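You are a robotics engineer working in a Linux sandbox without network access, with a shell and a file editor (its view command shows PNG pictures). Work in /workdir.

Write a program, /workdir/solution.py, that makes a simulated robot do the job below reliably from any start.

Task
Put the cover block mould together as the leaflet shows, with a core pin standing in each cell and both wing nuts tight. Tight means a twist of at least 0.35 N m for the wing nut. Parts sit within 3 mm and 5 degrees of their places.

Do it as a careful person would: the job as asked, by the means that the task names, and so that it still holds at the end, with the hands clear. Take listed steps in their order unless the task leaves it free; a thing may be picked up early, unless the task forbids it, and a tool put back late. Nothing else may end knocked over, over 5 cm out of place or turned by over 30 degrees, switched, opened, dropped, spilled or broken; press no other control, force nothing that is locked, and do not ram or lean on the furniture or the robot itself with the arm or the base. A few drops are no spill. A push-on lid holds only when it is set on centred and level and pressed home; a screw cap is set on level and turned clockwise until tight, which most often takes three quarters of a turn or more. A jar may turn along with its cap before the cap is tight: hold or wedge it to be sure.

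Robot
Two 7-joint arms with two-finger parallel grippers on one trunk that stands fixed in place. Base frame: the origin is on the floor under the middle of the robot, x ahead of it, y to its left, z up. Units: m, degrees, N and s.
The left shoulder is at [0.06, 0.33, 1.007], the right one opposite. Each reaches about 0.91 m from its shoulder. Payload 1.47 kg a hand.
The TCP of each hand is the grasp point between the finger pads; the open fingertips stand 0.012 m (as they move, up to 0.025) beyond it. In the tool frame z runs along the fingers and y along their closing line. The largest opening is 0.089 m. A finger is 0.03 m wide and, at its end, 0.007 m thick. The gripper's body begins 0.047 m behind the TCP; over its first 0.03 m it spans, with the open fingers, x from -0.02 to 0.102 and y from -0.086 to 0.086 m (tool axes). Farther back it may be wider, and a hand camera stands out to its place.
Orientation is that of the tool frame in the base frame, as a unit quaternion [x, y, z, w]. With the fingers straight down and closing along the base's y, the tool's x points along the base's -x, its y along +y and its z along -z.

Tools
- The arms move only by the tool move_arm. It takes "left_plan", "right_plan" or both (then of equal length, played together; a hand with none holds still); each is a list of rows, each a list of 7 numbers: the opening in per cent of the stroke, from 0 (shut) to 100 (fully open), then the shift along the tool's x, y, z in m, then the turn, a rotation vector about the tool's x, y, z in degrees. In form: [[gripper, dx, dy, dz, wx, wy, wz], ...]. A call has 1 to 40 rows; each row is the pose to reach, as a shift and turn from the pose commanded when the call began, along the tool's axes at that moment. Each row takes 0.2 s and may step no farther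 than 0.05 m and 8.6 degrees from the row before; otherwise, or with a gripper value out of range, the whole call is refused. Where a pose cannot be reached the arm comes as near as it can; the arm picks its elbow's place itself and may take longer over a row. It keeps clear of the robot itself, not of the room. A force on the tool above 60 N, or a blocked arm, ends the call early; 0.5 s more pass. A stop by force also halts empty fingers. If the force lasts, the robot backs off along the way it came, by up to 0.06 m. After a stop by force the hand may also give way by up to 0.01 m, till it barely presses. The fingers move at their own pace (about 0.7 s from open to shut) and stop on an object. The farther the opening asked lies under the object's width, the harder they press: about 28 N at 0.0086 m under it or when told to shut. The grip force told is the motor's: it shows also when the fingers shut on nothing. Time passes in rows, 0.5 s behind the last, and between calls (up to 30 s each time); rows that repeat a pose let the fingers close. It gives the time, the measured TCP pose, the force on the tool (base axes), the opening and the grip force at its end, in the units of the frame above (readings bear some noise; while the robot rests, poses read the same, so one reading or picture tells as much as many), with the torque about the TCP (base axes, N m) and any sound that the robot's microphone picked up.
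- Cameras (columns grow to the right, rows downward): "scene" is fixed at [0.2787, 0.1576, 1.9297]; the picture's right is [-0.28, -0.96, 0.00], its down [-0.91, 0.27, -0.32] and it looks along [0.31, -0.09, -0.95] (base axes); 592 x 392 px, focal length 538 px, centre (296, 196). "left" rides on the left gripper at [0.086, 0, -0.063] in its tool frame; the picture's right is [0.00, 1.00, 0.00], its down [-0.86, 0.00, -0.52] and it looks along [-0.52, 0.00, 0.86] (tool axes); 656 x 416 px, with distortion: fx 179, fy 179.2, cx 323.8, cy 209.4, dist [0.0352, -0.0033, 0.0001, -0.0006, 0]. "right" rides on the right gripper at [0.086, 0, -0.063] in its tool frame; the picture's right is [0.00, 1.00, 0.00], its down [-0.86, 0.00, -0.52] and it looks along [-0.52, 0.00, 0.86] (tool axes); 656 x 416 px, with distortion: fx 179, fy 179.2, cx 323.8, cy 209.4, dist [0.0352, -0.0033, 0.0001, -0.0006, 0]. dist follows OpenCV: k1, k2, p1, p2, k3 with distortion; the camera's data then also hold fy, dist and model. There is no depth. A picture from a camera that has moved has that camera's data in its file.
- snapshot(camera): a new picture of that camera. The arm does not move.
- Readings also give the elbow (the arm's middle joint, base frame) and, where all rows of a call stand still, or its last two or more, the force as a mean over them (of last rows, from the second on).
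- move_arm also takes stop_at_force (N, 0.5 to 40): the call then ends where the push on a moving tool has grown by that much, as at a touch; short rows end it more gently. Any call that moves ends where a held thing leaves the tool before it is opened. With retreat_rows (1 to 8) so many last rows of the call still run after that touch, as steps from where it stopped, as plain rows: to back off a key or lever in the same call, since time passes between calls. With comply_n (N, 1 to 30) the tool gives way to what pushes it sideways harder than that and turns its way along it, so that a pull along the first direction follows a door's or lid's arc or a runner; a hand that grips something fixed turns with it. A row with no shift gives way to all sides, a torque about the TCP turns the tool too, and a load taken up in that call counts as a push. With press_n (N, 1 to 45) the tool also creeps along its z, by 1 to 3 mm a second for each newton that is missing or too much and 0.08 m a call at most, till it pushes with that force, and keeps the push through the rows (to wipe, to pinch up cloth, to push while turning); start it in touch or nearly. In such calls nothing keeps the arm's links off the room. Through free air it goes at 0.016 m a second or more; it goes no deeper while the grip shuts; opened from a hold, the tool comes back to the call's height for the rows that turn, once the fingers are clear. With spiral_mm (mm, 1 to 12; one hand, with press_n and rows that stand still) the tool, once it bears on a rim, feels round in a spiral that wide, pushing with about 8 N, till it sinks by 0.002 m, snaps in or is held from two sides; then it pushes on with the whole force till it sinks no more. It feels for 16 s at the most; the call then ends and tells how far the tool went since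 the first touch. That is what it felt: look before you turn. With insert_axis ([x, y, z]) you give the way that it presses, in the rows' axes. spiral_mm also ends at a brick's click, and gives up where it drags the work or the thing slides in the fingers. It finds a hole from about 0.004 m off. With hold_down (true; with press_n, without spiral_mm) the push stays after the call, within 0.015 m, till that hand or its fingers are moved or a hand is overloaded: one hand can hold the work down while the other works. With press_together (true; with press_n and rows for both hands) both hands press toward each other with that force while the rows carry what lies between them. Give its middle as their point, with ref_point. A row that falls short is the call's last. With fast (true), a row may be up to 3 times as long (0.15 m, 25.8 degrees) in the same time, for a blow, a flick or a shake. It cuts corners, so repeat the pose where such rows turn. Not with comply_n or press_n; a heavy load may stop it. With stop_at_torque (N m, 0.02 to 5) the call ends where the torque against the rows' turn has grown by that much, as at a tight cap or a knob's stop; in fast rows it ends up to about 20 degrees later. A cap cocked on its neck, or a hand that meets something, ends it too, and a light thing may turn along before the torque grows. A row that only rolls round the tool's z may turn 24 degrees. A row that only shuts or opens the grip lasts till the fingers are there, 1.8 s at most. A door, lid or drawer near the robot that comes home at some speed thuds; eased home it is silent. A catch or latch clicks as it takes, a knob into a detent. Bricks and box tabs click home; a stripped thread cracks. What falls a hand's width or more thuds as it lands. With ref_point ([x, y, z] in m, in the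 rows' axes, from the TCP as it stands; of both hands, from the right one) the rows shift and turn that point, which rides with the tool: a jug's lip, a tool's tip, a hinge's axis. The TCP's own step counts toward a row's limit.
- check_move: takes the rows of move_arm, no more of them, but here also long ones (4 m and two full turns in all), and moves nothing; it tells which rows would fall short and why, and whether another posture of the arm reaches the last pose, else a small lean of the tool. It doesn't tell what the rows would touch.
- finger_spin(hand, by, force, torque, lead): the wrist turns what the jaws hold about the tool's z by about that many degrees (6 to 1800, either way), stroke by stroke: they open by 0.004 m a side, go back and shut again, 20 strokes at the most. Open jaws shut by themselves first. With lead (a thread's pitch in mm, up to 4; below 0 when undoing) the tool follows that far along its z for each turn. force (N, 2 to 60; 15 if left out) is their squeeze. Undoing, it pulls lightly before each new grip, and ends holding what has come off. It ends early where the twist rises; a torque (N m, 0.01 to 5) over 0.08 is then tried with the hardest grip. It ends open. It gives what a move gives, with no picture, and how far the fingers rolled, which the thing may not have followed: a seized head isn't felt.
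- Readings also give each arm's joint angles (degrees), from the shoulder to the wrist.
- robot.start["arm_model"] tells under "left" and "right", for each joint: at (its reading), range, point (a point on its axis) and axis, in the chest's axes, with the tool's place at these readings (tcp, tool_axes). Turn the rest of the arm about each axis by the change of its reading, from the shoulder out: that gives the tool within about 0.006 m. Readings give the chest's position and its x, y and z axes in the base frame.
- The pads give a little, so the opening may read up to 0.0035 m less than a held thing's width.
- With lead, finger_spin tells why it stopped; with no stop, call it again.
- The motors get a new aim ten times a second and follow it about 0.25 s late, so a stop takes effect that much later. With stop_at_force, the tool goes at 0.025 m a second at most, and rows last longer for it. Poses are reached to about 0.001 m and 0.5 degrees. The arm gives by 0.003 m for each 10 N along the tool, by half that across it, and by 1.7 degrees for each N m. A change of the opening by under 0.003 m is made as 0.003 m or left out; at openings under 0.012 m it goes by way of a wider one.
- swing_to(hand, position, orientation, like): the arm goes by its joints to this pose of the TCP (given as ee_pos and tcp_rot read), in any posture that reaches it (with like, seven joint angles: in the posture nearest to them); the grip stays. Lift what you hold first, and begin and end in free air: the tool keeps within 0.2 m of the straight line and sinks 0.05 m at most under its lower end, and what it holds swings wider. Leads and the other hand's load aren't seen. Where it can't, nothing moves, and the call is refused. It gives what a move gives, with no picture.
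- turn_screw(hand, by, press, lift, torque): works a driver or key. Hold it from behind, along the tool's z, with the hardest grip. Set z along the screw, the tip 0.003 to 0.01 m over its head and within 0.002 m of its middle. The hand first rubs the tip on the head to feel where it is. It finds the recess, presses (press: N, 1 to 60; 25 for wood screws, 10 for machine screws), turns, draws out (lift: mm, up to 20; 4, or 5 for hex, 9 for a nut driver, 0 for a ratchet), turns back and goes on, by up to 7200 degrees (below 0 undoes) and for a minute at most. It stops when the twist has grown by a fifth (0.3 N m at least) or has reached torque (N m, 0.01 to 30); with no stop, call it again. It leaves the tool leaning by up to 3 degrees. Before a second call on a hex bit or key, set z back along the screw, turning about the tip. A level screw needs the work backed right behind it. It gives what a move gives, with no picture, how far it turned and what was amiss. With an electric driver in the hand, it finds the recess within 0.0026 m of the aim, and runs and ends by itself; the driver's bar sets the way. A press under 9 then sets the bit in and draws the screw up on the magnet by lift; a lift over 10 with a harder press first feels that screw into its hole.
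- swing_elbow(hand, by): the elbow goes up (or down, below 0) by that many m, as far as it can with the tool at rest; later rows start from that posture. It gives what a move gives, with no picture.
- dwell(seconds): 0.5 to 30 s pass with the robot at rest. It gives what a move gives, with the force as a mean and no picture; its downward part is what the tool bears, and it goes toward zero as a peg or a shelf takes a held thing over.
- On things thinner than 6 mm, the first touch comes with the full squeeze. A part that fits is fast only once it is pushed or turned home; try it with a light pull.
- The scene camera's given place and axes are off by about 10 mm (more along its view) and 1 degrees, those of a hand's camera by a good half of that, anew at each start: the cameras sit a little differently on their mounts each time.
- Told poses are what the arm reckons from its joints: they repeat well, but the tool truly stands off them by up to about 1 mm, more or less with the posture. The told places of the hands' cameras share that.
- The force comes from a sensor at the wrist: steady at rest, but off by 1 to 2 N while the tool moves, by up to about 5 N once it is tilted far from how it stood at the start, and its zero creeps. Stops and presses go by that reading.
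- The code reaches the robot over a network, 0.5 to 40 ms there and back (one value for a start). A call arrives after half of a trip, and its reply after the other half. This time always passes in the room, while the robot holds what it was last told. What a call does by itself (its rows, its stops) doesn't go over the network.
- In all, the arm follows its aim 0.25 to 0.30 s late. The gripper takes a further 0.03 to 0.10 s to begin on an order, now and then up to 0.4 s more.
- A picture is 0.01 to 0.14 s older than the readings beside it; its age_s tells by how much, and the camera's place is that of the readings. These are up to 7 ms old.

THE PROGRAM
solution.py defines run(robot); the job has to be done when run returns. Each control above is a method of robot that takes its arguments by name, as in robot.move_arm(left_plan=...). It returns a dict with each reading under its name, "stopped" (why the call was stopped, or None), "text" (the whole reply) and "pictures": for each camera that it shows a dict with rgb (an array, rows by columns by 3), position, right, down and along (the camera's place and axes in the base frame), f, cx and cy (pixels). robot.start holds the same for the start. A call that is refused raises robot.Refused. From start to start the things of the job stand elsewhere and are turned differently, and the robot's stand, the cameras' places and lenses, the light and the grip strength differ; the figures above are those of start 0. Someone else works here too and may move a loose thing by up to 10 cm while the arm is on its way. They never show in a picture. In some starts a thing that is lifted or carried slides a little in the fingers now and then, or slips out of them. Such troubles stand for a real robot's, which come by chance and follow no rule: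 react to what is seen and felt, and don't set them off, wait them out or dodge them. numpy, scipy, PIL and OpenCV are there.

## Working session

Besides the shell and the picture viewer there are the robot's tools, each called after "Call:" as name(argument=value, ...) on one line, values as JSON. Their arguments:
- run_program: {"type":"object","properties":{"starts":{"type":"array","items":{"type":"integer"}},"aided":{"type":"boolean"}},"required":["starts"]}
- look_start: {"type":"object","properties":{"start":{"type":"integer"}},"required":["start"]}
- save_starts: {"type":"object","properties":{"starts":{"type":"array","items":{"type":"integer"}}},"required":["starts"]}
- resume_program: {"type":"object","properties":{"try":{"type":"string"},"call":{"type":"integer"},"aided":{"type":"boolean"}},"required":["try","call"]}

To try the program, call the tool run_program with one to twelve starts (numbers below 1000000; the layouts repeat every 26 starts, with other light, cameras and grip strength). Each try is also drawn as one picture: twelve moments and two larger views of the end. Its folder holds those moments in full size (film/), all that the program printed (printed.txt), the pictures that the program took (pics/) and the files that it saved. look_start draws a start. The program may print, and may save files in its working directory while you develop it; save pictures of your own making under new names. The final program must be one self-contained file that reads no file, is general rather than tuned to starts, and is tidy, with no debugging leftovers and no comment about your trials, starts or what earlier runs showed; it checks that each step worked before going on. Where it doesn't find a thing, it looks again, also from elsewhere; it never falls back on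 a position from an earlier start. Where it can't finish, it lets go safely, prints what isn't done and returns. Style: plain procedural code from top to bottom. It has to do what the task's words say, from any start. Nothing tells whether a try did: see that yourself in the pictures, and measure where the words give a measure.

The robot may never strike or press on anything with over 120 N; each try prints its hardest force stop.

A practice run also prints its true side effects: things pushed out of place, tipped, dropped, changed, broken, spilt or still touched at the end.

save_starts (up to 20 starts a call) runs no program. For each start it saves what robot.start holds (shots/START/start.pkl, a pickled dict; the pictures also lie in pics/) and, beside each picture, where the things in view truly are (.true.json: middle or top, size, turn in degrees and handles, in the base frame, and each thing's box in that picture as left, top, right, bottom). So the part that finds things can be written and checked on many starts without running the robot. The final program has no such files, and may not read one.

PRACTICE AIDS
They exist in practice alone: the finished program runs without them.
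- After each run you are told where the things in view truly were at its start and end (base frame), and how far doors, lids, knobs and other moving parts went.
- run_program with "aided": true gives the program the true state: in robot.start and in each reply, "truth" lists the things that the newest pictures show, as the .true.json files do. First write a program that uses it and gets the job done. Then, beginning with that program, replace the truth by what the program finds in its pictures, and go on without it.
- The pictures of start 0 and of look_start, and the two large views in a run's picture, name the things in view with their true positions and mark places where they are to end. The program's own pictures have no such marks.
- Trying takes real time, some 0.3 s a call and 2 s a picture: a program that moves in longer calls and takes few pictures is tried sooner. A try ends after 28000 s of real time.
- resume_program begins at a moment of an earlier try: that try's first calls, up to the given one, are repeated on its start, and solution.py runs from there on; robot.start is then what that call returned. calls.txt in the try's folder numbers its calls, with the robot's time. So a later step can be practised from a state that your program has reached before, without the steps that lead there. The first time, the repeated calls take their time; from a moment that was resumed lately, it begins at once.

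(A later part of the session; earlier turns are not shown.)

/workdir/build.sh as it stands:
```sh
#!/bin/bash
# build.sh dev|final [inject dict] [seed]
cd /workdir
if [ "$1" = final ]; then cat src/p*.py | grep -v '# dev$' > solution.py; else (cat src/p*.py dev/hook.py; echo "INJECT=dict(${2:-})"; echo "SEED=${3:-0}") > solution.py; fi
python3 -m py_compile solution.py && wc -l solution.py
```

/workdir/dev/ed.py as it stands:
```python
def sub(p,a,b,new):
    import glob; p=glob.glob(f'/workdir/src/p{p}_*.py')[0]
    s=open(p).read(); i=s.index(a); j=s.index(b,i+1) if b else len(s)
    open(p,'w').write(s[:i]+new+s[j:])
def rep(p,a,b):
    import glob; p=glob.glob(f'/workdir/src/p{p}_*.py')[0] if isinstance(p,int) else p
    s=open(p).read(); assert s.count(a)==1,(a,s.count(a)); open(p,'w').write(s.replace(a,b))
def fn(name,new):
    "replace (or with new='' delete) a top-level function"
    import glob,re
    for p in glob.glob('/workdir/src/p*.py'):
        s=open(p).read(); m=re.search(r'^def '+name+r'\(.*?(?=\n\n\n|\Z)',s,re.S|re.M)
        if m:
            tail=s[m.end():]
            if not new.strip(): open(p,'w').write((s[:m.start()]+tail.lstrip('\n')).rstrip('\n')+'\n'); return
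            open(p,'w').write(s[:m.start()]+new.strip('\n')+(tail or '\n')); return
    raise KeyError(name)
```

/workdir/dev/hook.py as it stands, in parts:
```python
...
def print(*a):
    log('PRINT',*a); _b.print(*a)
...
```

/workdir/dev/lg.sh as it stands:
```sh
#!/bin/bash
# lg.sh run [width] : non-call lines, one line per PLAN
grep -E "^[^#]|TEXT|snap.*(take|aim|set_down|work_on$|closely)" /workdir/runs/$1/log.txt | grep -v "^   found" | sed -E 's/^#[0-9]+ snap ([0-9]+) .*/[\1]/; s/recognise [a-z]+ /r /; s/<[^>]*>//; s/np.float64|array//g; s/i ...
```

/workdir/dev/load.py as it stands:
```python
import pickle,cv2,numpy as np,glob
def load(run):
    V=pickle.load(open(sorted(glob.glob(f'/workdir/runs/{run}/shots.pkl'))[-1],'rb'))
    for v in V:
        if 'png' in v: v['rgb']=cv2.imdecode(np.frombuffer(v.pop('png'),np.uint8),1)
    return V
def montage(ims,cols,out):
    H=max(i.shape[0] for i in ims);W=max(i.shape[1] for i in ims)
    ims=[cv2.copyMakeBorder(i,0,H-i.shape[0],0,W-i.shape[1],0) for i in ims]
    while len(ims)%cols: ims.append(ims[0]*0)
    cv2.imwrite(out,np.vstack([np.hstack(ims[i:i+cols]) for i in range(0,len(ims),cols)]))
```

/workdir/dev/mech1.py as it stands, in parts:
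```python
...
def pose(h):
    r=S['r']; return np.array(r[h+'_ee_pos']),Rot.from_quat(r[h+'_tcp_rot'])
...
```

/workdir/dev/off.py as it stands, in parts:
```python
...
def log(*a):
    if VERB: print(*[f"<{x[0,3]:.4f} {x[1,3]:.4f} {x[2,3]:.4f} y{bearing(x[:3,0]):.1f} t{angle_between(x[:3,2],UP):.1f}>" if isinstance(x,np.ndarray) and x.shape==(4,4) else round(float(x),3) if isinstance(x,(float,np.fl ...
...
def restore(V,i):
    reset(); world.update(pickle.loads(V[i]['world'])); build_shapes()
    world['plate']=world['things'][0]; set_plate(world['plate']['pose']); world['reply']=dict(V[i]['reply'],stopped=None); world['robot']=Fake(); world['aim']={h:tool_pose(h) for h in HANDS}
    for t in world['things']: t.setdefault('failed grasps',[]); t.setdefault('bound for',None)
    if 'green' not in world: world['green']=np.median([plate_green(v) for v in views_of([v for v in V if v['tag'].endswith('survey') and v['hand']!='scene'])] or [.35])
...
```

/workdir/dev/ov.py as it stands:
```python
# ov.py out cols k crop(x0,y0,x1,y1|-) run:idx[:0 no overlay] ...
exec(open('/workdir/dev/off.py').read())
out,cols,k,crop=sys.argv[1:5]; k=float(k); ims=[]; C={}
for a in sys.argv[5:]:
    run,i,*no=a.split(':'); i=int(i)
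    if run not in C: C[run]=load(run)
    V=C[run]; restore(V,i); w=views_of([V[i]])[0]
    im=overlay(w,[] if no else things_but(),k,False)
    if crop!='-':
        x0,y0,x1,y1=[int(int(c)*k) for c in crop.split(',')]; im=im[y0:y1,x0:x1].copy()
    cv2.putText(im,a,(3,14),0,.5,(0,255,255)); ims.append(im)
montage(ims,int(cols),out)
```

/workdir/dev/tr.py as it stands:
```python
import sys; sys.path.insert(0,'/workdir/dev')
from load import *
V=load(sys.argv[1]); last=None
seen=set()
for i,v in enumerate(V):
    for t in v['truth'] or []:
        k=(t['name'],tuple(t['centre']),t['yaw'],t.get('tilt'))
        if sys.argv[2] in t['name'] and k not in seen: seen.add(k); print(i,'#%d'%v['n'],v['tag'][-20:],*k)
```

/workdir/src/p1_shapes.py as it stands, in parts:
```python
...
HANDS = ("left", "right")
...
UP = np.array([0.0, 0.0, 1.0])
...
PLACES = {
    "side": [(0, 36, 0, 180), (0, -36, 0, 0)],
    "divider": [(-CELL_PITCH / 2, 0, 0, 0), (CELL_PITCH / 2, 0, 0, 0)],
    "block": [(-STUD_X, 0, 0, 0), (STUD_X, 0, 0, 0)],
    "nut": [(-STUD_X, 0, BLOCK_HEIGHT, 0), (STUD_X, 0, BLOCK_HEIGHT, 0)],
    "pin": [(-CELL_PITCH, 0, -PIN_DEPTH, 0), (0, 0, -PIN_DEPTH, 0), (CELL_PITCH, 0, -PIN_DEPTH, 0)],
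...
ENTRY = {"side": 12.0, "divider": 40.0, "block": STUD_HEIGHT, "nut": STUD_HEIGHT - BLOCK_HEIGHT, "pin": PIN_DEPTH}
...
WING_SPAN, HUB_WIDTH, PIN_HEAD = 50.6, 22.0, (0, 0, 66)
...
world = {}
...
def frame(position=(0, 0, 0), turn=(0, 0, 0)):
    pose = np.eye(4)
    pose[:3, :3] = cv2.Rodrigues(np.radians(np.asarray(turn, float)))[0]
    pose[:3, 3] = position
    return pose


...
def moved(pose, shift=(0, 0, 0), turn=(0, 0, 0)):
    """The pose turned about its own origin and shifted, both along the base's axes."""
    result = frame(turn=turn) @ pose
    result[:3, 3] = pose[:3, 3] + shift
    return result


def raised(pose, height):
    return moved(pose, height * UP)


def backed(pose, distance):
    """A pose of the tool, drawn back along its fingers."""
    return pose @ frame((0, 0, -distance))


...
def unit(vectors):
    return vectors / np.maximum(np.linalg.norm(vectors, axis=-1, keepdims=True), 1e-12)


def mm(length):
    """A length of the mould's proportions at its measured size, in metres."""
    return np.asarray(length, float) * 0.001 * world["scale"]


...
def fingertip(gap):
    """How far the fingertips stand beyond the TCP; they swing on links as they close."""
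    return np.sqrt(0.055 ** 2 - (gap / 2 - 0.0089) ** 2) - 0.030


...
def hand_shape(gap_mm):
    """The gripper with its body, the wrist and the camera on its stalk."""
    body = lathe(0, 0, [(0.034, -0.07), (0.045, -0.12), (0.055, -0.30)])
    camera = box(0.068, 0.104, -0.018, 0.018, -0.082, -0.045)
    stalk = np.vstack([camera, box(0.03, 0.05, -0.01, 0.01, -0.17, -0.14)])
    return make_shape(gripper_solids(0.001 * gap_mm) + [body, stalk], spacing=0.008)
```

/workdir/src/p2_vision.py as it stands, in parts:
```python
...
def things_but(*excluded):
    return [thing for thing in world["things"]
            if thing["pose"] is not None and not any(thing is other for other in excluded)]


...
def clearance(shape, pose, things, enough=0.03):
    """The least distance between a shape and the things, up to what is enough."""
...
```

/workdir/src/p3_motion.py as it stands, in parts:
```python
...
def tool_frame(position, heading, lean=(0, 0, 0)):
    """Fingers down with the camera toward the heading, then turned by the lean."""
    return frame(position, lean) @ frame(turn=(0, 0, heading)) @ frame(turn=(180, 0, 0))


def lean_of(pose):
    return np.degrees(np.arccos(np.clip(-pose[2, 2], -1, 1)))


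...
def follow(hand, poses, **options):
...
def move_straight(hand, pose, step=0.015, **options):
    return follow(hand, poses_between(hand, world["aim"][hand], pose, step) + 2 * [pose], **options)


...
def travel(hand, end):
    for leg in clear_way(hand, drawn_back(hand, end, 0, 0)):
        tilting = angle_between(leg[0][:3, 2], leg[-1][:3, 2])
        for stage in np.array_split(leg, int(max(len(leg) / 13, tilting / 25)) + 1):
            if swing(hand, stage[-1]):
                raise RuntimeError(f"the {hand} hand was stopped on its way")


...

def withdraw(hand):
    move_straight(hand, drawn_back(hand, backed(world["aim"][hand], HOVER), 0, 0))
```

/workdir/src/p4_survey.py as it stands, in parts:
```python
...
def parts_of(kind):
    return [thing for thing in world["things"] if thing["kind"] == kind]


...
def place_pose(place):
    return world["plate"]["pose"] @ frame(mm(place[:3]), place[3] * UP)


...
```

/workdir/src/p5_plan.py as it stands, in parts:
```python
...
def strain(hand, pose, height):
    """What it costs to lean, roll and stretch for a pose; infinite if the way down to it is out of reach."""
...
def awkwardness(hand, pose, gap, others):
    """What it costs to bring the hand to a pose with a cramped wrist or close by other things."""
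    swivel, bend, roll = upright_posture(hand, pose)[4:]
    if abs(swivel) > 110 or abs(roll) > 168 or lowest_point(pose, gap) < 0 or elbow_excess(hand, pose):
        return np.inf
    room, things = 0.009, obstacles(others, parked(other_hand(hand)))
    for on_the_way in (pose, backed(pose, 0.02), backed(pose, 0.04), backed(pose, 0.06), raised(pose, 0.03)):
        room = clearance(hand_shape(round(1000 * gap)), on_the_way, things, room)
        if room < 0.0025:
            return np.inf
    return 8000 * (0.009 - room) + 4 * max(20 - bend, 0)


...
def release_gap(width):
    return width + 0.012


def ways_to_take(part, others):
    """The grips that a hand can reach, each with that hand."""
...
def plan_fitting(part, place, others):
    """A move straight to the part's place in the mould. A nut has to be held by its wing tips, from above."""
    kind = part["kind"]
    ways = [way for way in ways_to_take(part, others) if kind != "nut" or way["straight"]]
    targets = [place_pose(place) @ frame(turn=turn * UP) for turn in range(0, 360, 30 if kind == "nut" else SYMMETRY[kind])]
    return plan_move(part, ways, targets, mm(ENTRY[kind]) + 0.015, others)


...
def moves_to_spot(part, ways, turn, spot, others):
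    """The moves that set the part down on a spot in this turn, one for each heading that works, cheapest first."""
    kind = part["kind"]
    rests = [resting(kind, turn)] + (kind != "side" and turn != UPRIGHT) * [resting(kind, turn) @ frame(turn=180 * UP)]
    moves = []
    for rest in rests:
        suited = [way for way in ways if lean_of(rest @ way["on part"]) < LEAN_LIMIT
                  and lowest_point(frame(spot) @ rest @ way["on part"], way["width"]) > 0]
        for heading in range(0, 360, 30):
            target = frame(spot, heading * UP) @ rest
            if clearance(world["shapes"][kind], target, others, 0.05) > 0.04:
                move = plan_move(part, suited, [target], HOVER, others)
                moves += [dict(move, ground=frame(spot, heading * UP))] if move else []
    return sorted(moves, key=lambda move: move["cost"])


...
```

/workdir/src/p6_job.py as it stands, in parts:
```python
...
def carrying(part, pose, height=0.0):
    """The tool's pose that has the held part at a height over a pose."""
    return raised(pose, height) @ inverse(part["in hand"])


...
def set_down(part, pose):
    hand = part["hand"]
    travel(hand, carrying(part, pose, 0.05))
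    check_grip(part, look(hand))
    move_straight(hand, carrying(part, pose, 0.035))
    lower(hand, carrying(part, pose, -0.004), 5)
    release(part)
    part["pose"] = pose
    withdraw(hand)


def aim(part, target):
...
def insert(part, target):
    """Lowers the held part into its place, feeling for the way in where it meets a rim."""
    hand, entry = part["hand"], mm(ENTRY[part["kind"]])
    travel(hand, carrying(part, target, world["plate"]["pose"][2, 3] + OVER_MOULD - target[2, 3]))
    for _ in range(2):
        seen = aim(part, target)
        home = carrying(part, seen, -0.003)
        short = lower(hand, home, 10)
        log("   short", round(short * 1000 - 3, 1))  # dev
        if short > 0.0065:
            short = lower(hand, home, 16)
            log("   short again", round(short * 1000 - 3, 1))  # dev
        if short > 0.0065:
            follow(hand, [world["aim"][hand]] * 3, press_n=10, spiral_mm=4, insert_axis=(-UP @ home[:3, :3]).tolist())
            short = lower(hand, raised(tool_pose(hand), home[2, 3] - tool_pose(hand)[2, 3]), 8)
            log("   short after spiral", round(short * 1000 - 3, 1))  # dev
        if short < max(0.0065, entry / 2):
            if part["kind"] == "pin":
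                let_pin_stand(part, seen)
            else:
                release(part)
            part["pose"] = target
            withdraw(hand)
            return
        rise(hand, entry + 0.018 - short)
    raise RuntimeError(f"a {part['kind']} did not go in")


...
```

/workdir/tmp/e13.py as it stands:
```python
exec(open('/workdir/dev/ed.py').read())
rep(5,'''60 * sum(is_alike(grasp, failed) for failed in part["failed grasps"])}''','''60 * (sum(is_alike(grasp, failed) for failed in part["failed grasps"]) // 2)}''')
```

View /workdir/tmp/a.png

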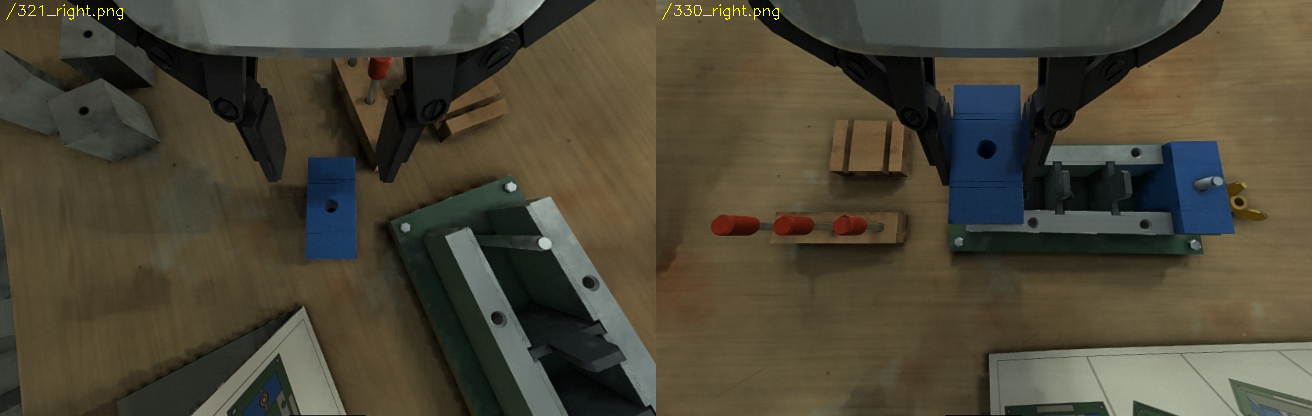

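```bash
cd /workdir && cat > tmp/t4.py <<'EOF'
exec(open('/workdir/dev/off.py').read())
V=load('028_start31'); restore(V,48)
for p in parts_of('pin'):
  log(p['pose'])
  for place in PLACES['pin']:
    m=plan_fitting(p,place,things_but(p)); print('  ',place,m and (m['hand'],round(m['cost'])))
p=max(parts_of('pin'),key=lambda p:p['pose'][1,3]); o=things_but(p); place=PLACES['pin'][0]
ways=ways_to_take(p,o)
from collections import Counter
c=Counter()
for w in ways:
    if awkwardness(w['hand'],w['grasp'],w['gap'],o+[p])<1e9: c[w['hand'],round(lean_of(w['grasp']))]+=1
print(c)
for h in HANDS:
  for pitch in (-22.5,-15,-7.5,0,7.5,15,22.5):
    row=[]
    for hd in range(0,360,30):
        t=place_pose(place)@frame(turn=hd*UP)@tool_frame(mm(PIN_HEAD),0)@frame(turn=(0,pitch,0))@frame((0,0,mm(9)-fingertip(mm(18))))
        s=strain(h,t,.027)
        row.append('   -  ' if s>1e9 else f"{min(clearance(hand_shape(29),q,o) for q in (t,backed(t,.02),raised(t,.03)))*1000:4.1f}{'x' if awkwardness(h,t,.029,[])>1e9 else ' '} ")
    print(h,pitch,''.join(row))
EOF
python3 tmp/t4.py; python3 dev/ov.py tmp/a.png 2 1 - 028_start31:48 028_start31:77
```

```text
<0.7042 -0.1420 0.7456 y110.7 t0.0>
   (-56.0, 0, -12.0, 0) None
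   (0, 0, -12.0, 0) ('right', 66)
   (56.0, 0, -12.0, 0) ('right', 60)
<0.7132 -0.2360 0.7457 y110.3 t0.0>
   (-56.0, 0, -12.0, 0) None
   (0, 0, -12.0, 0) ('right', 67)
   (56.0, 0, -12.0, 0) ('right', 61)
<0.7089 -0.1891 0.7457 y111.6 t0.0>
   (-56.0, 0, -12.0, 0) None
   (0, 0, -12.0, 0) ('right', 66)
   (56.0, 0, -12.0, 0) ('right', 60)
Counter({('right', 8): 44, ('right', 15): 30, ('right', 23): 24, ('right', 0): 22, ('right', 30): 22, ('right', 38): 12, ('right', 45): 12, ('left', 45): 10, ('left', 52): 10, ('left', 30): 8, ('left', 38): 8, ('left', 60): 6, ('left', 23): 6, ('right', 52): 4, ('right', 60): 4})
left -22.5  2.1  -2.1     -   0.9  -2.6  -1.8   2.1  -1.8     -   0.9  -2.7  -2.1  
left -15  2.1  -0.9  -2.8   1.9  -2.7  -1.5   2.1  -1.5     -   1.9  -2.8  -0.9  
left -7.5  3.1  -0.9  -2.4   2.1  -2.7  -0.9   2.9  -0.9     -   2.1  -2.4  -0.9  
left 0  5.0  -0.1  -2.5   2.1  -2.5  -0.1   5.0  -0.1     -   2.1  -2.5  -0.1  
left 7.5  2.9  -0.9  -2.7   2.1  -2.4  -0.9   3.1  -0.9     -   2.1  -2.7  -0.9  
left 15  2.1  -1.5  -2.7   1.9  -2.8  -0.9   2.1  -0.9     -   1.9  -2.7  -1.5  
left 22.5  2.1  -1.8  -2.6   0.9  -2.7  -2.1   2.1  -2.1     -   0.9  -2.6  -1.8  
right -22.5  2.1     -     -     -     -     -     -     -  -2.6   0.9     -  -2.1  
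right -15  2.1     -     -     -     -     -     -     -  -2.7   1.9     -  -0.9  
right -7.5    -     -     -     -     -     -     -     -     -   2.1     -  -0.9  
right 0    -     -     -     -     -     -     -     -     -     -     -     -  
right 7.5    -     -     -   2.1  -2.4  -0.9     -     -     -     -     -     -  
right 15    -     -  -2.7   1.9  -2.8  -0.9   2.1     -     -     -     -     -  
right 22.5    -     -  -2.6   0.9  -2.7  -2.1   2.1     -     -     -     -     -  
```

View /workdir/tmp/a.png

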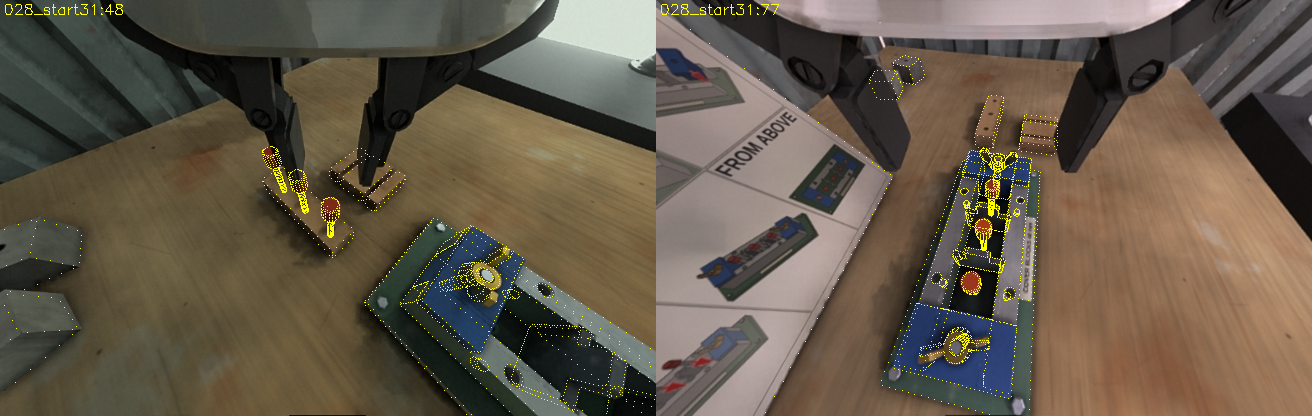

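```bash
cd /workdir && cat > tmp/e14.py <<'EOF'
exec(open('/workdir/dev/ed.py').read())
rep(5,"    return width + 0.012\n","    return width + 0.010\n")
rep(5,"if room < 0.0025:","if room < 0.002:")
rep(3,'''def withdraw(hand):''','''def slid_out(pose):
    """The pose that takes leaning fingers out level, from under anything that overhangs them."""
    level = unit(np.cross(pose[:3, 1], UP))
    forward = pose[:3, 2] @ level
    return moved(pose, -0.045 * np.sign(forward) * level) if abs(forward) > 0.6 else pose


def withdraw(hand):''')
rep(6,'''    part["pose"] = pose
    withdraw(hand)
''','''    part["pose"] = pose
    move_straight(hand, slid_out(world["aim"][hand]), 0.004, stop_at_force=10)
    withdraw(hand)
''')
rep(5,'''                moves += [dict(move, ground=frame(spot, heading * UP))] if move else []
''','''                if move and awkwardness(move["hand"], slid_out(target @ move["on part"]), move["gap"], others) < np.inf:
                    moves.append(dict(move, ground=frame(spot, heading * UP)))
''')
rep(6,'''    hand, entry = part["hand"], mm(ENTRY[part["kind"]])
    travel(hand, carrying(part, target, world''','''    hand, entry = part["hand"], mm(ENTRY[part["kind"]])
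    on_rim = max(entry / 2, 0.0065)
    travel(hand, carrying(part, target, world''')
rep(6,'''        if short > 0.0065:
            follow(''','''        if short > on_rim:
            follow(''')
rep(6,"        if short < max(0.0065, entry / 2):","        if short <= on_rim:")
EOF
python3 tmp/e14.py; ./build.sh dev "side=.4,divider=.4,block=.4,nut=.4,pin=.3" 1
```

```text
1879 solution.py
```

Call:
run_program(starts=[0,1,2,3,4,7,8,9], aided=true)

```text
start 0: the program ran to its end; ended at 1232 s after 678 calls; force stops 0; side effects: none; picture: runs/029_start0/film.png
truly, at the start (base frame, m): mould side middle [0.647, 0.254, 0.757], turned -13.0 degrees; divider plate middle [0.595, -0.158, 0.772], turned -86.0 degrees; end block middle [0.756, 0.151, 0.761], turned -119.0 degrees; mould side middle [0.674, 0.443, 0.757], turned -160.0 degrees; divider plate middle [0.598, -0.204, 0.772], turned -86.0 degrees; end block middle [0.471, -0.251, 0.761], turned -62.0 degrees; core pin middle [0.695, -0.148, 0.779], turned -86.0 degrees; core pin middle [0.698, -0.194, 0.779], turned -86.0 degrees; core pin middle [0.701, -0.24, 0.779], turned -86.0 degrees; wing nut middle [0.489, 0.383, 0.75], turned 13.0 degrees; wing nut middle [0.761, -0.158, 0.75], turned 61.0 degrees
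truly, at the end (base frame, m): mould side middle [0.606, 0.065, 0.772], turned -86.0 degrees; divider plate middle [0.639, 0.093, 0.781], turned -86.0 degrees; end block middle [0.634, 0.162, 0.776], turned -86.0 degrees; mould side middle [0.673, 0.07, 0.772], turned 94.0 degrees; divider plate middle [0.642, 0.041, 0.781], turned -86.0 degrees; end block middle [0.646, -0.027, 0.776], turned -86.0 degrees; core pin middle [0.638, 0.12, 0.776], turned -99.0 degrees; core pin middle [0.64, 0.068, 0.777], turned -71.0 degrees; core pin middle [0.643, 0.016, 0.777], turned -10.0 degrees; wing nut middle [0.633, 0.162, 0.811], turned 100.0 degrees; wing nut middle [0.646, -0.027, 0.811], turned 141.0 degrees
Setback: a pin slipped out of the fingers
Setback: the pins could not all be fitted
Not fitted: 1 x pin

start 1: the program ran to its end; ended at 1236 s after 734 calls; force stops 0; side effects: none; picture: runs/029_start1/film.png
truly, at the start (base frame, m): mould side middle [0.585, 0.212, 0.757], turned 15.0 degrees; divider plate middle [0.589, -0.196, 0.773], turned -86.0 degrees; end block middle [0.466, 0.362, 0.762], turned 133.0 degrees; mould side middle [0.726, 0.312, 0.757], turned 19.0 degrees; divider plate middle [0.592, -0.245, 0.773], turned -86.0 degrees; end block middle [0.482, 0.075, 0.762], turned -67.0 degrees; core pin middle [0.688, -0.186, 0.781], turned -86.0 degrees; core pin middle [0.692, -0.234, 0.781], turned -86.0 degrees; core pin middle [0.695, -0.282, 0.781], turned -86.0 degrees; wing nut middle [0.646, 0.396, 0.75], turned -155.0 degrees; wing nut middle [0.806, -0.093, 0.75], turned -151.0 degrees
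truly, at the end (base frame, m): mould side middle [0.599, 0.026, 0.773], turned -86.0 degrees; divider plate middle [0.633, 0.056, 0.783], turned -86.0 degrees; end block middle [0.628, 0.128, 0.778], turned 94.0 degrees; mould side middle [0.67, 0.03, 0.773], turned 94.0 degrees; divider plate middle [0.637, 0.001, 0.783], turned -86.0 degrees; end block middle [0.641, -0.072, 0.778], turned -86.0 degrees; core pin middle [0.631, 0.082, 0.779], turned 2.0 degrees; core pin middle [0.634, 0.028, 0.779], turned -50.0 degrees; core pin middle [0.638, -0.026, 0.779], turned -5.0 degrees; wing nut middle [0.628, 0.128, 0.814], turned 97.0 degrees; wing nut middle [0.641, -0.072, 0.814], turned 137.0 degrees
Setback: a divider slipped out of the fingers
Setback: a block slipped out of the fingers
Setback: a block is no longer where it was
Setback: a nut slipped out of the fingers
Setback: a pin slipped out of the fingers
Setback: a pin does not sit in its place
The mould is put together.

start 2: the program ran to its end; ended at 626 s after 313 calls; force stops 0; side effects: none; picture: runs/029_start2/film.png
truly, at the start (base frame, m): mould side middle [0.702, 0.185, 0.768], turned 0.0 degrees; divider plate middle [0.594, -0.22, 0.783], turned -89.0 degrees; end block middle [0.442, 0.362, 0.772], turned 78.0 degrees; mould side middle [0.749, 0.296, 0.768], turned -9.0 degrees; divider plate middle [0.595, -0.267, 0.783], turned -89.0 degrees; end block middle [0.436, -0.243, 0.772], turned 88.0 degrees; core pin middle [0.694, -0.215, 0.79], turned -89.0 degrees; core pin middle [0.695, -0.261, 0.79], turned -89.0 degrees; core pin middle [0.696, -0.308, 0.79], turned -89.0 degrees; wing nut middle [0.898, 0.296, 0.761], turned -94.0 degrees; wing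 nut middle [0.647, -0.359, 0.761], turned -154.0 degrees
truly, at the end (base frame, m): mould side middle [0.615, 0.002, 0.783], turned -88.0 degrees; divider plate middle [0.642, 0.029, 0.802], turned -88.0 degrees; end block middle [0.442, 0.362, 0.772], turned 78.0 degrees; mould side middle [0.682, 0.003, 0.783], turned 91.0 degrees; divider plate middle [0.65, -0.023, 0.792], turned -89.0 degrees; end block middle [0.436, -0.243, 0.772], turned 88.0 degrees; core pin middle [0.694, -0.215, 0.79], turned -89.0 degrees; core pin middle [0.695, -0.261, 0.79], turned -89.0 degrees; core pin middle [0.696, -0.308, 0.79], turned -89.0 degrees; wing nut middle [0.898, 0.296, 0.761], turned -94.0 degrees; wing nut middle [0.647, -0.359, 0.761], turned -154.0 degrees
Setback: a divider slipped out of the fingers
Setback: the dividers could not all be fitted
Not fitted: 1 x divider, 2 x block, 2 x nut, 3 x pin

start 3: the program ran to its end; ended at 1432 s after 802 calls; force stops 0; side effects: none; picture: runs/029_start3/film.png
truly, at the start (base frame, m): mould side middle [0.639, 0.26, 0.767], turned 179.0 degrees; divider plate middle [0.591, -0.172, 0.782], turned -92.0 degrees; end block middle [0.751, 0.457, 0.772], turned -40.0 degrees; mould side middle [0.729, 0.324, 0.767], turned 2.0 degrees; divider plate middle [0.589, -0.218, 0.782], turned -92.0 degrees; end block middle [0.515, -0.314, 0.772], turned -62.0 degrees; core pin middle [0.691, -0.171, 0.79], turned -92.0 degrees; core pin middle [0.689, -0.218, 0.79], turned -92.0 degrees; core pin middle [0.688, -0.264, 0.79], turned -92.0 degrees; wing nut middle [0.468, 0.288, 0.76], turned 108.0 degrees; wing nut middle [0.811, -0.315, 0.76], turned 130.0 degrees
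truly, at the end (base frame, m): mould side middle [0.624, 0.049, 0.782], turned -91.0 degrees; divider plate middle [0.659, 0.074, 0.792], turned -92.0 degrees; end block middle [0.661, 0.144, 0.787], turned -92.0 degrees; mould side middle [0.691, 0.048, 0.782], turned 88.0 degrees; divider plate middle [0.657, 0.022, 0.792], turned -92.0 degrees; end block middle [0.655, -0.048, 0.787], turned -92.0 degrees; core pin middle [0.656, 0.085, 0.791], turned 13.0 degrees; core pin middle [0.657, 0.049, 0.788], turned -77.0 degrees; core pin middle [0.656, -0.004, 0.788], turned -16.0 degrees; wing nut middle [0.66, 0.144, 0.822], turned -160.0 degrees; wing nut middle [0.655, -0.048, 0.822], turned -117.0 degrees
Setback: a divider slipped out of the fingers
Setback: a block slipped out of the fingers
Setback: a nut slipped out of the fingers
Setback: a nut was not gripped
Setback: a pin slipped out of the fingers
Setback: the pins could not all be fitted
Not fitted: 1 x pin

start 4: the program ran to its end; ended at 875 s after 547 calls; force stops 0; side effects: none; picture: runs/029_start4/film.png
truly, at the start (base frame, m): mould side middle [0.619, 0.35, 0.758], turned 5.0 degrees; divider plate middle [0.623, -0.095, 0.775], turned -82.0 degrees; end block middle [0.567, 0.497, 0.763], turned -101.0 degrees; mould side middle [0.454, 0.133, 0.758], turned 58.0 degrees; divider plate middle [0.631, -0.147, 0.775], turned -82.0 degrees; end block middle [0.623, -0.367, 0.763], turned -27.0 degrees; core pin middle [0.722, -0.074, 0.783], turned -82.0 degrees; core pin middle [0.729, -0.127, 0.783], turned -82.0 degrees; core pin middle [0.736, -0.18, 0.783], turned -82.0 degrees; wing nut middle [0.609, 0.42, 0.75], turned 178.0 degrees; wing nut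 middle [0.809, 0.12, 0.75], turned 174.0 degrees
truly, at the end (base frame, m): mould side middle [0.69, 0.135, 0.775], turned 98.0 degrees; divider plate middle [0.648, 0.159, 0.786], turned -82.0 degrees; end block middle [0.637, 0.238, 0.78], turned -82.0 degrees; mould side middle [0.614, 0.124, 0.775], turned -82.0 degrees; divider plate middle [0.657, 0.101, 0.786], turned -82.0 degrees; end block middle [0.668, 0.022, 0.78], turned -82.0 degrees; core pin middle [0.644, 0.188, 0.781], turned -113.0 degrees; core pin middle [0.652, 0.13, 0.781], turned 7.0 degrees; core pin middle [0.661, 0.071, 0.781], turned 8.0 degrees; wing nut middle [0.637, 0.238, 0.82], turned 22.0 degrees; wing nut middle [0.668, 0.022, 0.82], turned -175.0 degrees
Setback: a divider slipped out of the fingers
Setback: a block slipped out of the fingers
The mould is put together.

start 7: the program ran to its end; ended at 835 s after 521 calls; force stops 0; side effects: none; picture: runs/029_start7/film.png
truly, at the start (base frame, m): mould side middle [0.739, 0.18, 0.769], turned -42.0 degrees; divider plate middle [0.613, -0.254, 0.785], turned -91.0 degrees; end block middle [0.7, 0.408, 0.773], turned -6.0 degrees; mould side middle [0.496, -0.063, 0.769], turned -111.0 degrees; divider plate middle [0.612, -0.303, 0.785], turned -91.0 degrees; end block middle [0.812, -0.302, 0.773], turned -76.0 degrees; core pin middle [0.713, -0.25, 0.792], turned -91.0 degrees; core pin middle [0.712, -0.299, 0.792], turned -91.0 degrees; core pin middle [0.712, -0.349, 0.792], turned -91.0 degrees; wing nut middle [0.512, 0.201, 0.761], turned -16.0 degrees; wing nut middle [0.547, -0.449, 0.761], turned -35.0 degrees
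truly, at the end (base frame, m): mould side middle [0.711, -0.034, 0.785], turned 90.0 degrees; divider plate middle [0.676, -0.006, 0.794], turned -91.0 degrees; end block middle [0.676, 0.068, 0.79], turned -91.0 degrees; mould side middle [0.64, -0.034, 0.785], turned -91.0 degrees; divider plate middle [0.675, -0.062, 0.794], turned -90.0 degrees; end block middle [0.675, -0.136, 0.79], turned -91.0 degrees; core pin middle [0.675, 0.022, 0.79], turned -2.0 degrees; core pin middle [0.675, -0.034, 0.79], turned -1.0 degrees; core pin middle [0.675, -0.09, 0.79], turned -1.0 degrees; wing nut middle [0.676, 0.068, 0.827], turned -117.0 degrees; wing nut middle [0.674, -0.136, 0.827], turned 102.0 degrees
Setback: a side slipped out of the fingers
Setback: a divider slipped out of the fingers
Setback: a nut slipped out of the fingers
The mould is put together.

start 8: the program ran to its end; ended at 1155 s after 671 calls; force stops 0; side effects: none; picture: runs/029_start8/film.png
truly, at the start (base frame, m): mould side middle [0.652, 0.197, 0.765], turned -7.0 degrees; divider plate middle [0.573, -0.234, 0.782], turned -91.0 degrees; end block middle [0.666, 0.42, 0.77], turned -151.0 degrees; mould side middle [0.692, 0.298, 0.765], turned 9.0 degrees; divider plate middle [0.572, -0.287, 0.782], turned -91.0 degrees; end block middle [0.701, -0.484, 0.77], turned 21.0 degrees; core pin middle [0.673, -0.23, 0.791], turned -91.0 degrees; core pin middle [0.672, -0.282, 0.791], turned -91.0 degrees; core pin middle [0.672, -0.335, 0.791], turned -91.0 degrees; wing nut middle [0.441, 0.361, 0.757], turned 60.0 degrees; wing nut middle [0.756, -0.231, 0.757], turned -111.0 degrees
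truly, at the end (base frame, m): mould side middle [0.598, -0.016, 0.782], turned -91.0 degrees; divider plate middle [0.638, 0.013, 0.793], turned -91.0 degrees; end block middle [0.639, 0.092, 0.787], turned -91.0 degrees; mould side middle [0.675, -0.017, 0.782], turned 89.0 degrees; divider plate middle [0.637, -0.047, 0.793], turned -91.0 degrees; end block middle [0.636, -0.126, 0.787], turned 89.0 degrees; core pin middle [0.637, 0.043, 0.788], turned 0.0 degrees; core pin middle [0.637, -0.017, 0.788], turned -9.0 degrees; core pin middle [0.636, -0.076, 0.788], turned -1.0 degrees; wing nut middle [0.638, 0.092, 0.827], turned 114.0 degrees; wing nut middle [0.635, -0.126, 0.827], turned -24.0 degrees
Setback: a side slipped out of the fingers
Setback: a divider slipped out of the fingers
Setback: a divider was not gripped
Setback: a block slipped out of the fingers
Setback: a pin slipped out of the fingers
The mould is put together.

start 9: the program ran to its end; ended at 1036 s after 636 calls; force stops 0; side effects: none; picture: runs/029_start9/film.png
truly, at the start (base frame, m): mould side middle [0.524, 0.16, 0.769], turned 4.0 degrees; divider plate middle [0.549, -0.24, 0.784], turned -92.0 degrees; end block middle [0.603, 0.43, 0.773], turned 81.0 degrees; mould side middle [0.668, 0.246, 0.769], turned 11.0 degrees; divider plate middle [0.547, -0.288, 0.784], turned -92.0 degrees; end block middle [0.654, -0.454, 0.773], turned -179.0 degrees; core pin middle [0.649, -0.24, 0.792], turned -92.0 degrees; core pin middle [0.647, -0.288, 0.792], turned -92.0 degrees; core pin middle [0.645, -0.337, 0.792], turned -92.0 degrees; wing nut middle [0.76, 0.134, 0.761], turned -165.0 degrees; wing nut middle [0.719, -0.325, 0.761],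 turned -16.0 degrees
truly, at the end (base frame, m): mould side middle [0.583, -0.02, 0.784], turned -93.0 degrees; divider plate middle [0.621, 0.006, 0.794], turned -92.0 degrees; end block middle [0.624, 0.078, 0.789], turned 88.0 degrees; mould side middle [0.654, -0.023, 0.784], turned 88.0 degrees; divider plate middle [0.618, -0.048, 0.794], turned -92.0 degrees; end block middle [0.615, -0.122, 0.789], turned -93.0 degrees; core pin middle [0.621, 0.033, 0.79], turned -60.0 degrees; core pin middle [0.619, -0.022, 0.79], turned -3.0 degrees; core pin middle [0.616, -0.077, 0.79], turned -3.0 degrees; wing nut middle [0.623, 0.078, 0.825], turned -94.0 degrees; wing nut middle [0.614, -0.122, 0.825], turned -52.0 degrees
Setback: a divider slipped out of the fingers
Setback: a block slipped out of the fingers
Setback: a nut slipped out of the fingers
Setback: a pin slipped out of the fingers
Setback: a pin does not sit in its place
The mould is put together.
```

```bash
cd /workdir && sed -i 's/ | grep -v "^   found"/ | grep -vE "^   found [a-z]+ <|^   leaflet|recognise [a-z]+ 0 0\\.[0-4][0-9]* 0\\.0"/' dev/lg.sh; dev/lg.sh 029_start0 330 | grep -E "pin" | head -8; python3 dev/tr.py 029_start0 pin | sed -n 4,12p; echo; dev/lg.sh 029_start2 330 | grep -E "divider" | head -6; python3 dev/tr.py 029_start2 divider | sed -n 3,8p; echo;  dev/lg.sh 029_start3 330 | grep -E "pin" | head -7; python3 dev/tr.py 029_start3 pin | sed -n 4,12p
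```

```text
PLAN pin (-56.0, 0, -12.0, 0) right 104 .03 [7. -1. 0] False [50] r 0 .92 .90 
 PRINT INJECT pin end work_on/insert/aim 
 PRINT Setback: a pin slipped out of the fingers [51] [52] [53] [54] found pin tumbled .65 found pin tumbled .81 sits [-11. -11.1 6.5] [25.3 33.5 -86.6] 
PLAN pin (0, 0, -12.0, 0) right 65 .03 [-. -. 0] False [55] r 0 .85 .77 [56] r 0 1.0 .55 ih [.6 -.1 .5] [. 1.2 -0] plate .94 [-.1 .1 0] [. . -.04] short -.6 r 0 .75 1.0 sits [-11. -11.1 6.5] [25.3 33.5 -86.6] 
PLAN pin (56.0, 0, -12.0, 0) right 60 .03 [-. -. 0] False [58] r 0 .87 .77 [59] r 0 .91 .5 ih [.8 -.1 -.7] [. .8 0] plate .97 [-.2 -.2 0] [. . 0] short .5 r 0 .36 1.0 r 1 .94 1.0 r 0 .85 .75 r 0 1.0 1.0 sits [-11. -11.1 6.5] [25.3 33.5 -86.6] 
PLAN drag pin left [-. . 0] [-. -.06 0] r 0 .91 .5 [64] [65] [66] [67] found pin tumbled .80 
PLAN drag pin right [16. 12. -0] [-. -.06 0] r 0 .91 .73 [69] [70] [71] [72] found pin tumbled .76 found pin tumbled .76 
PLAN drag pin right [16. 12. -0] [-. -.06 0] r 0 .95 .74 [74] [75] [76] [77] found pin tumbled .77 found pin tumbled .79 
51 #419 d_again/look_closely core pin (0.625, 0.13, 0.782) -148.0 38
56 #442 work_on/insert/aim core pin (0.64, 0.069, 0.803) -71.0 0
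57 #448 insert/let_pin_stand core pin (0.64, 0.067, 0.777) -71.0 1
58 #453 work_on/take/confirm core pin (0.64, 0.068, 0.777) -71.0 0
59 #462 work_on/insert/aim core pin (0.643, 0.016, 0.804) -11.0 0
60 #468 insert/let_pin_stand core pin (0.643, 0.012, 0.777) -10.0 8
62 #475 insert/let_pin_stand core pin (0.643, 0.016, 0.777) -10.0 0
64 #493 d_again/look_closely core pin (0.638, 0.12, 0.776) 138.0 54
69 #520 d_again/look_closely core pin (0.637, 0.12, 0.776) 86.0 54

PLAN divider (-28.0, 0, 0, 0) right 28 .02 [-. -. 0] False [30] r 0 .96 .68 
 PRINT INJECT divider end work_on/insert/aim 
 PRINT Setback: a divider slipped out of the fingers [31] [32] [33] [34] r 0 .34 .80 r 0 .24 .38 found divider tumbled .78 found divider tumbled .78 sits [-. -5.4 9.1] [58.7 .1 .3] 
PLAN divider (28.0, 0, 0, 0) right 28 .02 [-. -. 0] False [35] r 0 .97 .69 [36] r 0 .56 .99 ih [-. -.2 -.6] [-. -. -.1] plate .86 [-.3 .1 0] [. . .03] short .3 sits [-. -5.4 9.1] [58.7 .1 .3] 
PLAN drag divider left [-. . 0] [. .06 0] r 0 .91 .84 [38] [39] [40] [41] r 0 .41 .85 found divider tumbled .82 found divider tumbled .83 found divider tumbled .83 sits [-. -5.7 9.3] [58.6 .1 -0] 
PLAN drag divider left [-. . 0] [. .06 0] r 0 .90 .91 [43] [44] [45] [46] r 0 .35 .80 found divider tumbled .77 sits [.2 -5.9 9.9] [58.4 .1 -.2] 
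31 #138 d_again/look_closely divider plate (0.643, 0.029, 0.802) -89.0 58
36 #160 work_on/insert/aim divider plate (0.65, -0.024, 0.845) -89.0 0
37 #172 work_on/drag/confirm divider plate (0.65, -0.023, 0.792) -89.0 0
38 #181 d_again/look_closely divider plate (0.642, 0.029, 0.802) -89.0 58
58 #257 d_again/look_closely divider plate (0.642, 0.029, 0.802) -88.0 58

PLAN pin (-56.0, 0, -12.0, 0) right 101 .03 [7. -2. 0] False [66] r 0 .97 .90 
 PRINT INJECT pin mid work_on/insert/aim 
 PRINT Setback: a pin slipped out of the fingers [67] [68] [69] [70] found pin tumbled .7 sits [9.3 -11.2 5.3] [32.1 -21.2 8.9] 
PLAN pin (0, 0, -12.0, 0) right 68 .03 [-. -. 0] False [71] r 0 .89 .79 [72] r 0 .92 .49 ih [.4 -.1 .4] [. .8 0] plate .90 [.2 -. 0] [. . -.02] short -.2 r 0 .73 .87 sits [9.3 -11.2 5.3] [32.1 -21.2 8.9] 
PLAN pin (56.0, 0, -12.0, 0) right 59 .03 [-. -. 0] False [74] r 0 .87 .78 [75] r 0 .90 .49 ih [.5 -.1 -0] [. .8 -0] plate .90 [-. -. 0] [. . .01] short -.0 r 0 .79 .88 sits [9.3 -11.2 5.3] [32.1 -21.2 8.9] 
PLAN drag pin left [-. . 0] [-. -.06 0] r 0 .97 .75 [78] [79] [80] [81] found pin tumbled .79 found pin tumbled .81 found pin tumbled .82 
PLAN drag pin left [-19. 7. 0] [-. -.06 0] r 0 .86 .66 [83] [84] [85] [86] found pin tumbled .81 found pin tumbled .83 
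67 #497 d_again/look_closely core pin (0.648, 0.091, 0.793) -22.0 38
72 #520 work_on/insert/aim core pin (0.658, 0.049, 0.814) -77.0 1
73 #526 insert/let_pin_stand core pin (0.657, 0.048, 0.788) -77.0 0
74 #531 work_on/take/confirm core pin (0.657, 0.049, 0.788) -77.0 0
75 #540 work_on/insert/aim core pin (0.656, -0.004, 0.814) -17.0 1
76 #546 insert/let_pin_stand core pin (0.656, -0.004, 0.788) -16.0 0
78 #564 d_again/look_closely core pin (0.66, 0.098, 0.787) 11.0 53
83 #583 d_again/look_closely core pin (0.656, 0.084, 0.791) 13.0 44
88 #610 d_again/look_closely core pin (0.656, 0.085, 0.791) 14.0 44
```

```bash
cd /workdir && cat dev/zoom.py; python3 dev/zoom.py tmp/a.png 4 pin 55 3 029_start0:51:0 029_start0:52:0 029_start0:64:0 029_start0:65:0 029_start3:67:0 029_start3:68:0 029_start3:83:0 029_start3:84:0; python3 dev/zoom.py tmp/b.png 4 divider 55 3 029_start2:31:0 029_start2:32:0 029_start2:33:0 029_start2:34:0; python3 -c "
import cv2,numpy as np
cv2.imwrite('tmp/a.png',np.vstack([cv2.imread('tmp/a.png'),cv2.imread('tmp/b.png')]))"
```

```text
# zoom.py out cols kind half k run:idx ...  (crop round nearest thing of kind; overlay that thing only)
exec(open('/workdir/dev/off.py').read())
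out,cols,kind,half,k=sys.argv[1:6]; k=float(k); half=int(half); ims=[]; C={}
for a in sys.argv[6:]:
    run,i,*no=a.split(':'); i=int(i)
    if run not in C: C[run]=load(run)
    V=C[run]; restore(V,i); w=views_of([V[i]])[0]
    t=min([t for t in things_but() if t['kind']==kind],key=lambda t:np.linalg.norm((t['pose']-tool_pose(w['hand']))[:3,3]))
    im=overlay(w,[] if no else [t],k,False); c=(w['size']-1-pixels_of(w,middle_of(t)))*k
    im=cv2.getRectSubPix(im,(int(2*half*k),int(1.6*half*k)),tuple(map(float,c)))
    im=np.uint8(255*(im/255.)**.7)
    cv2.putText(im,a,(3,14),0,.5,(0,255,255)); ims.append(im)
montage(ims,int(cols),out)
```

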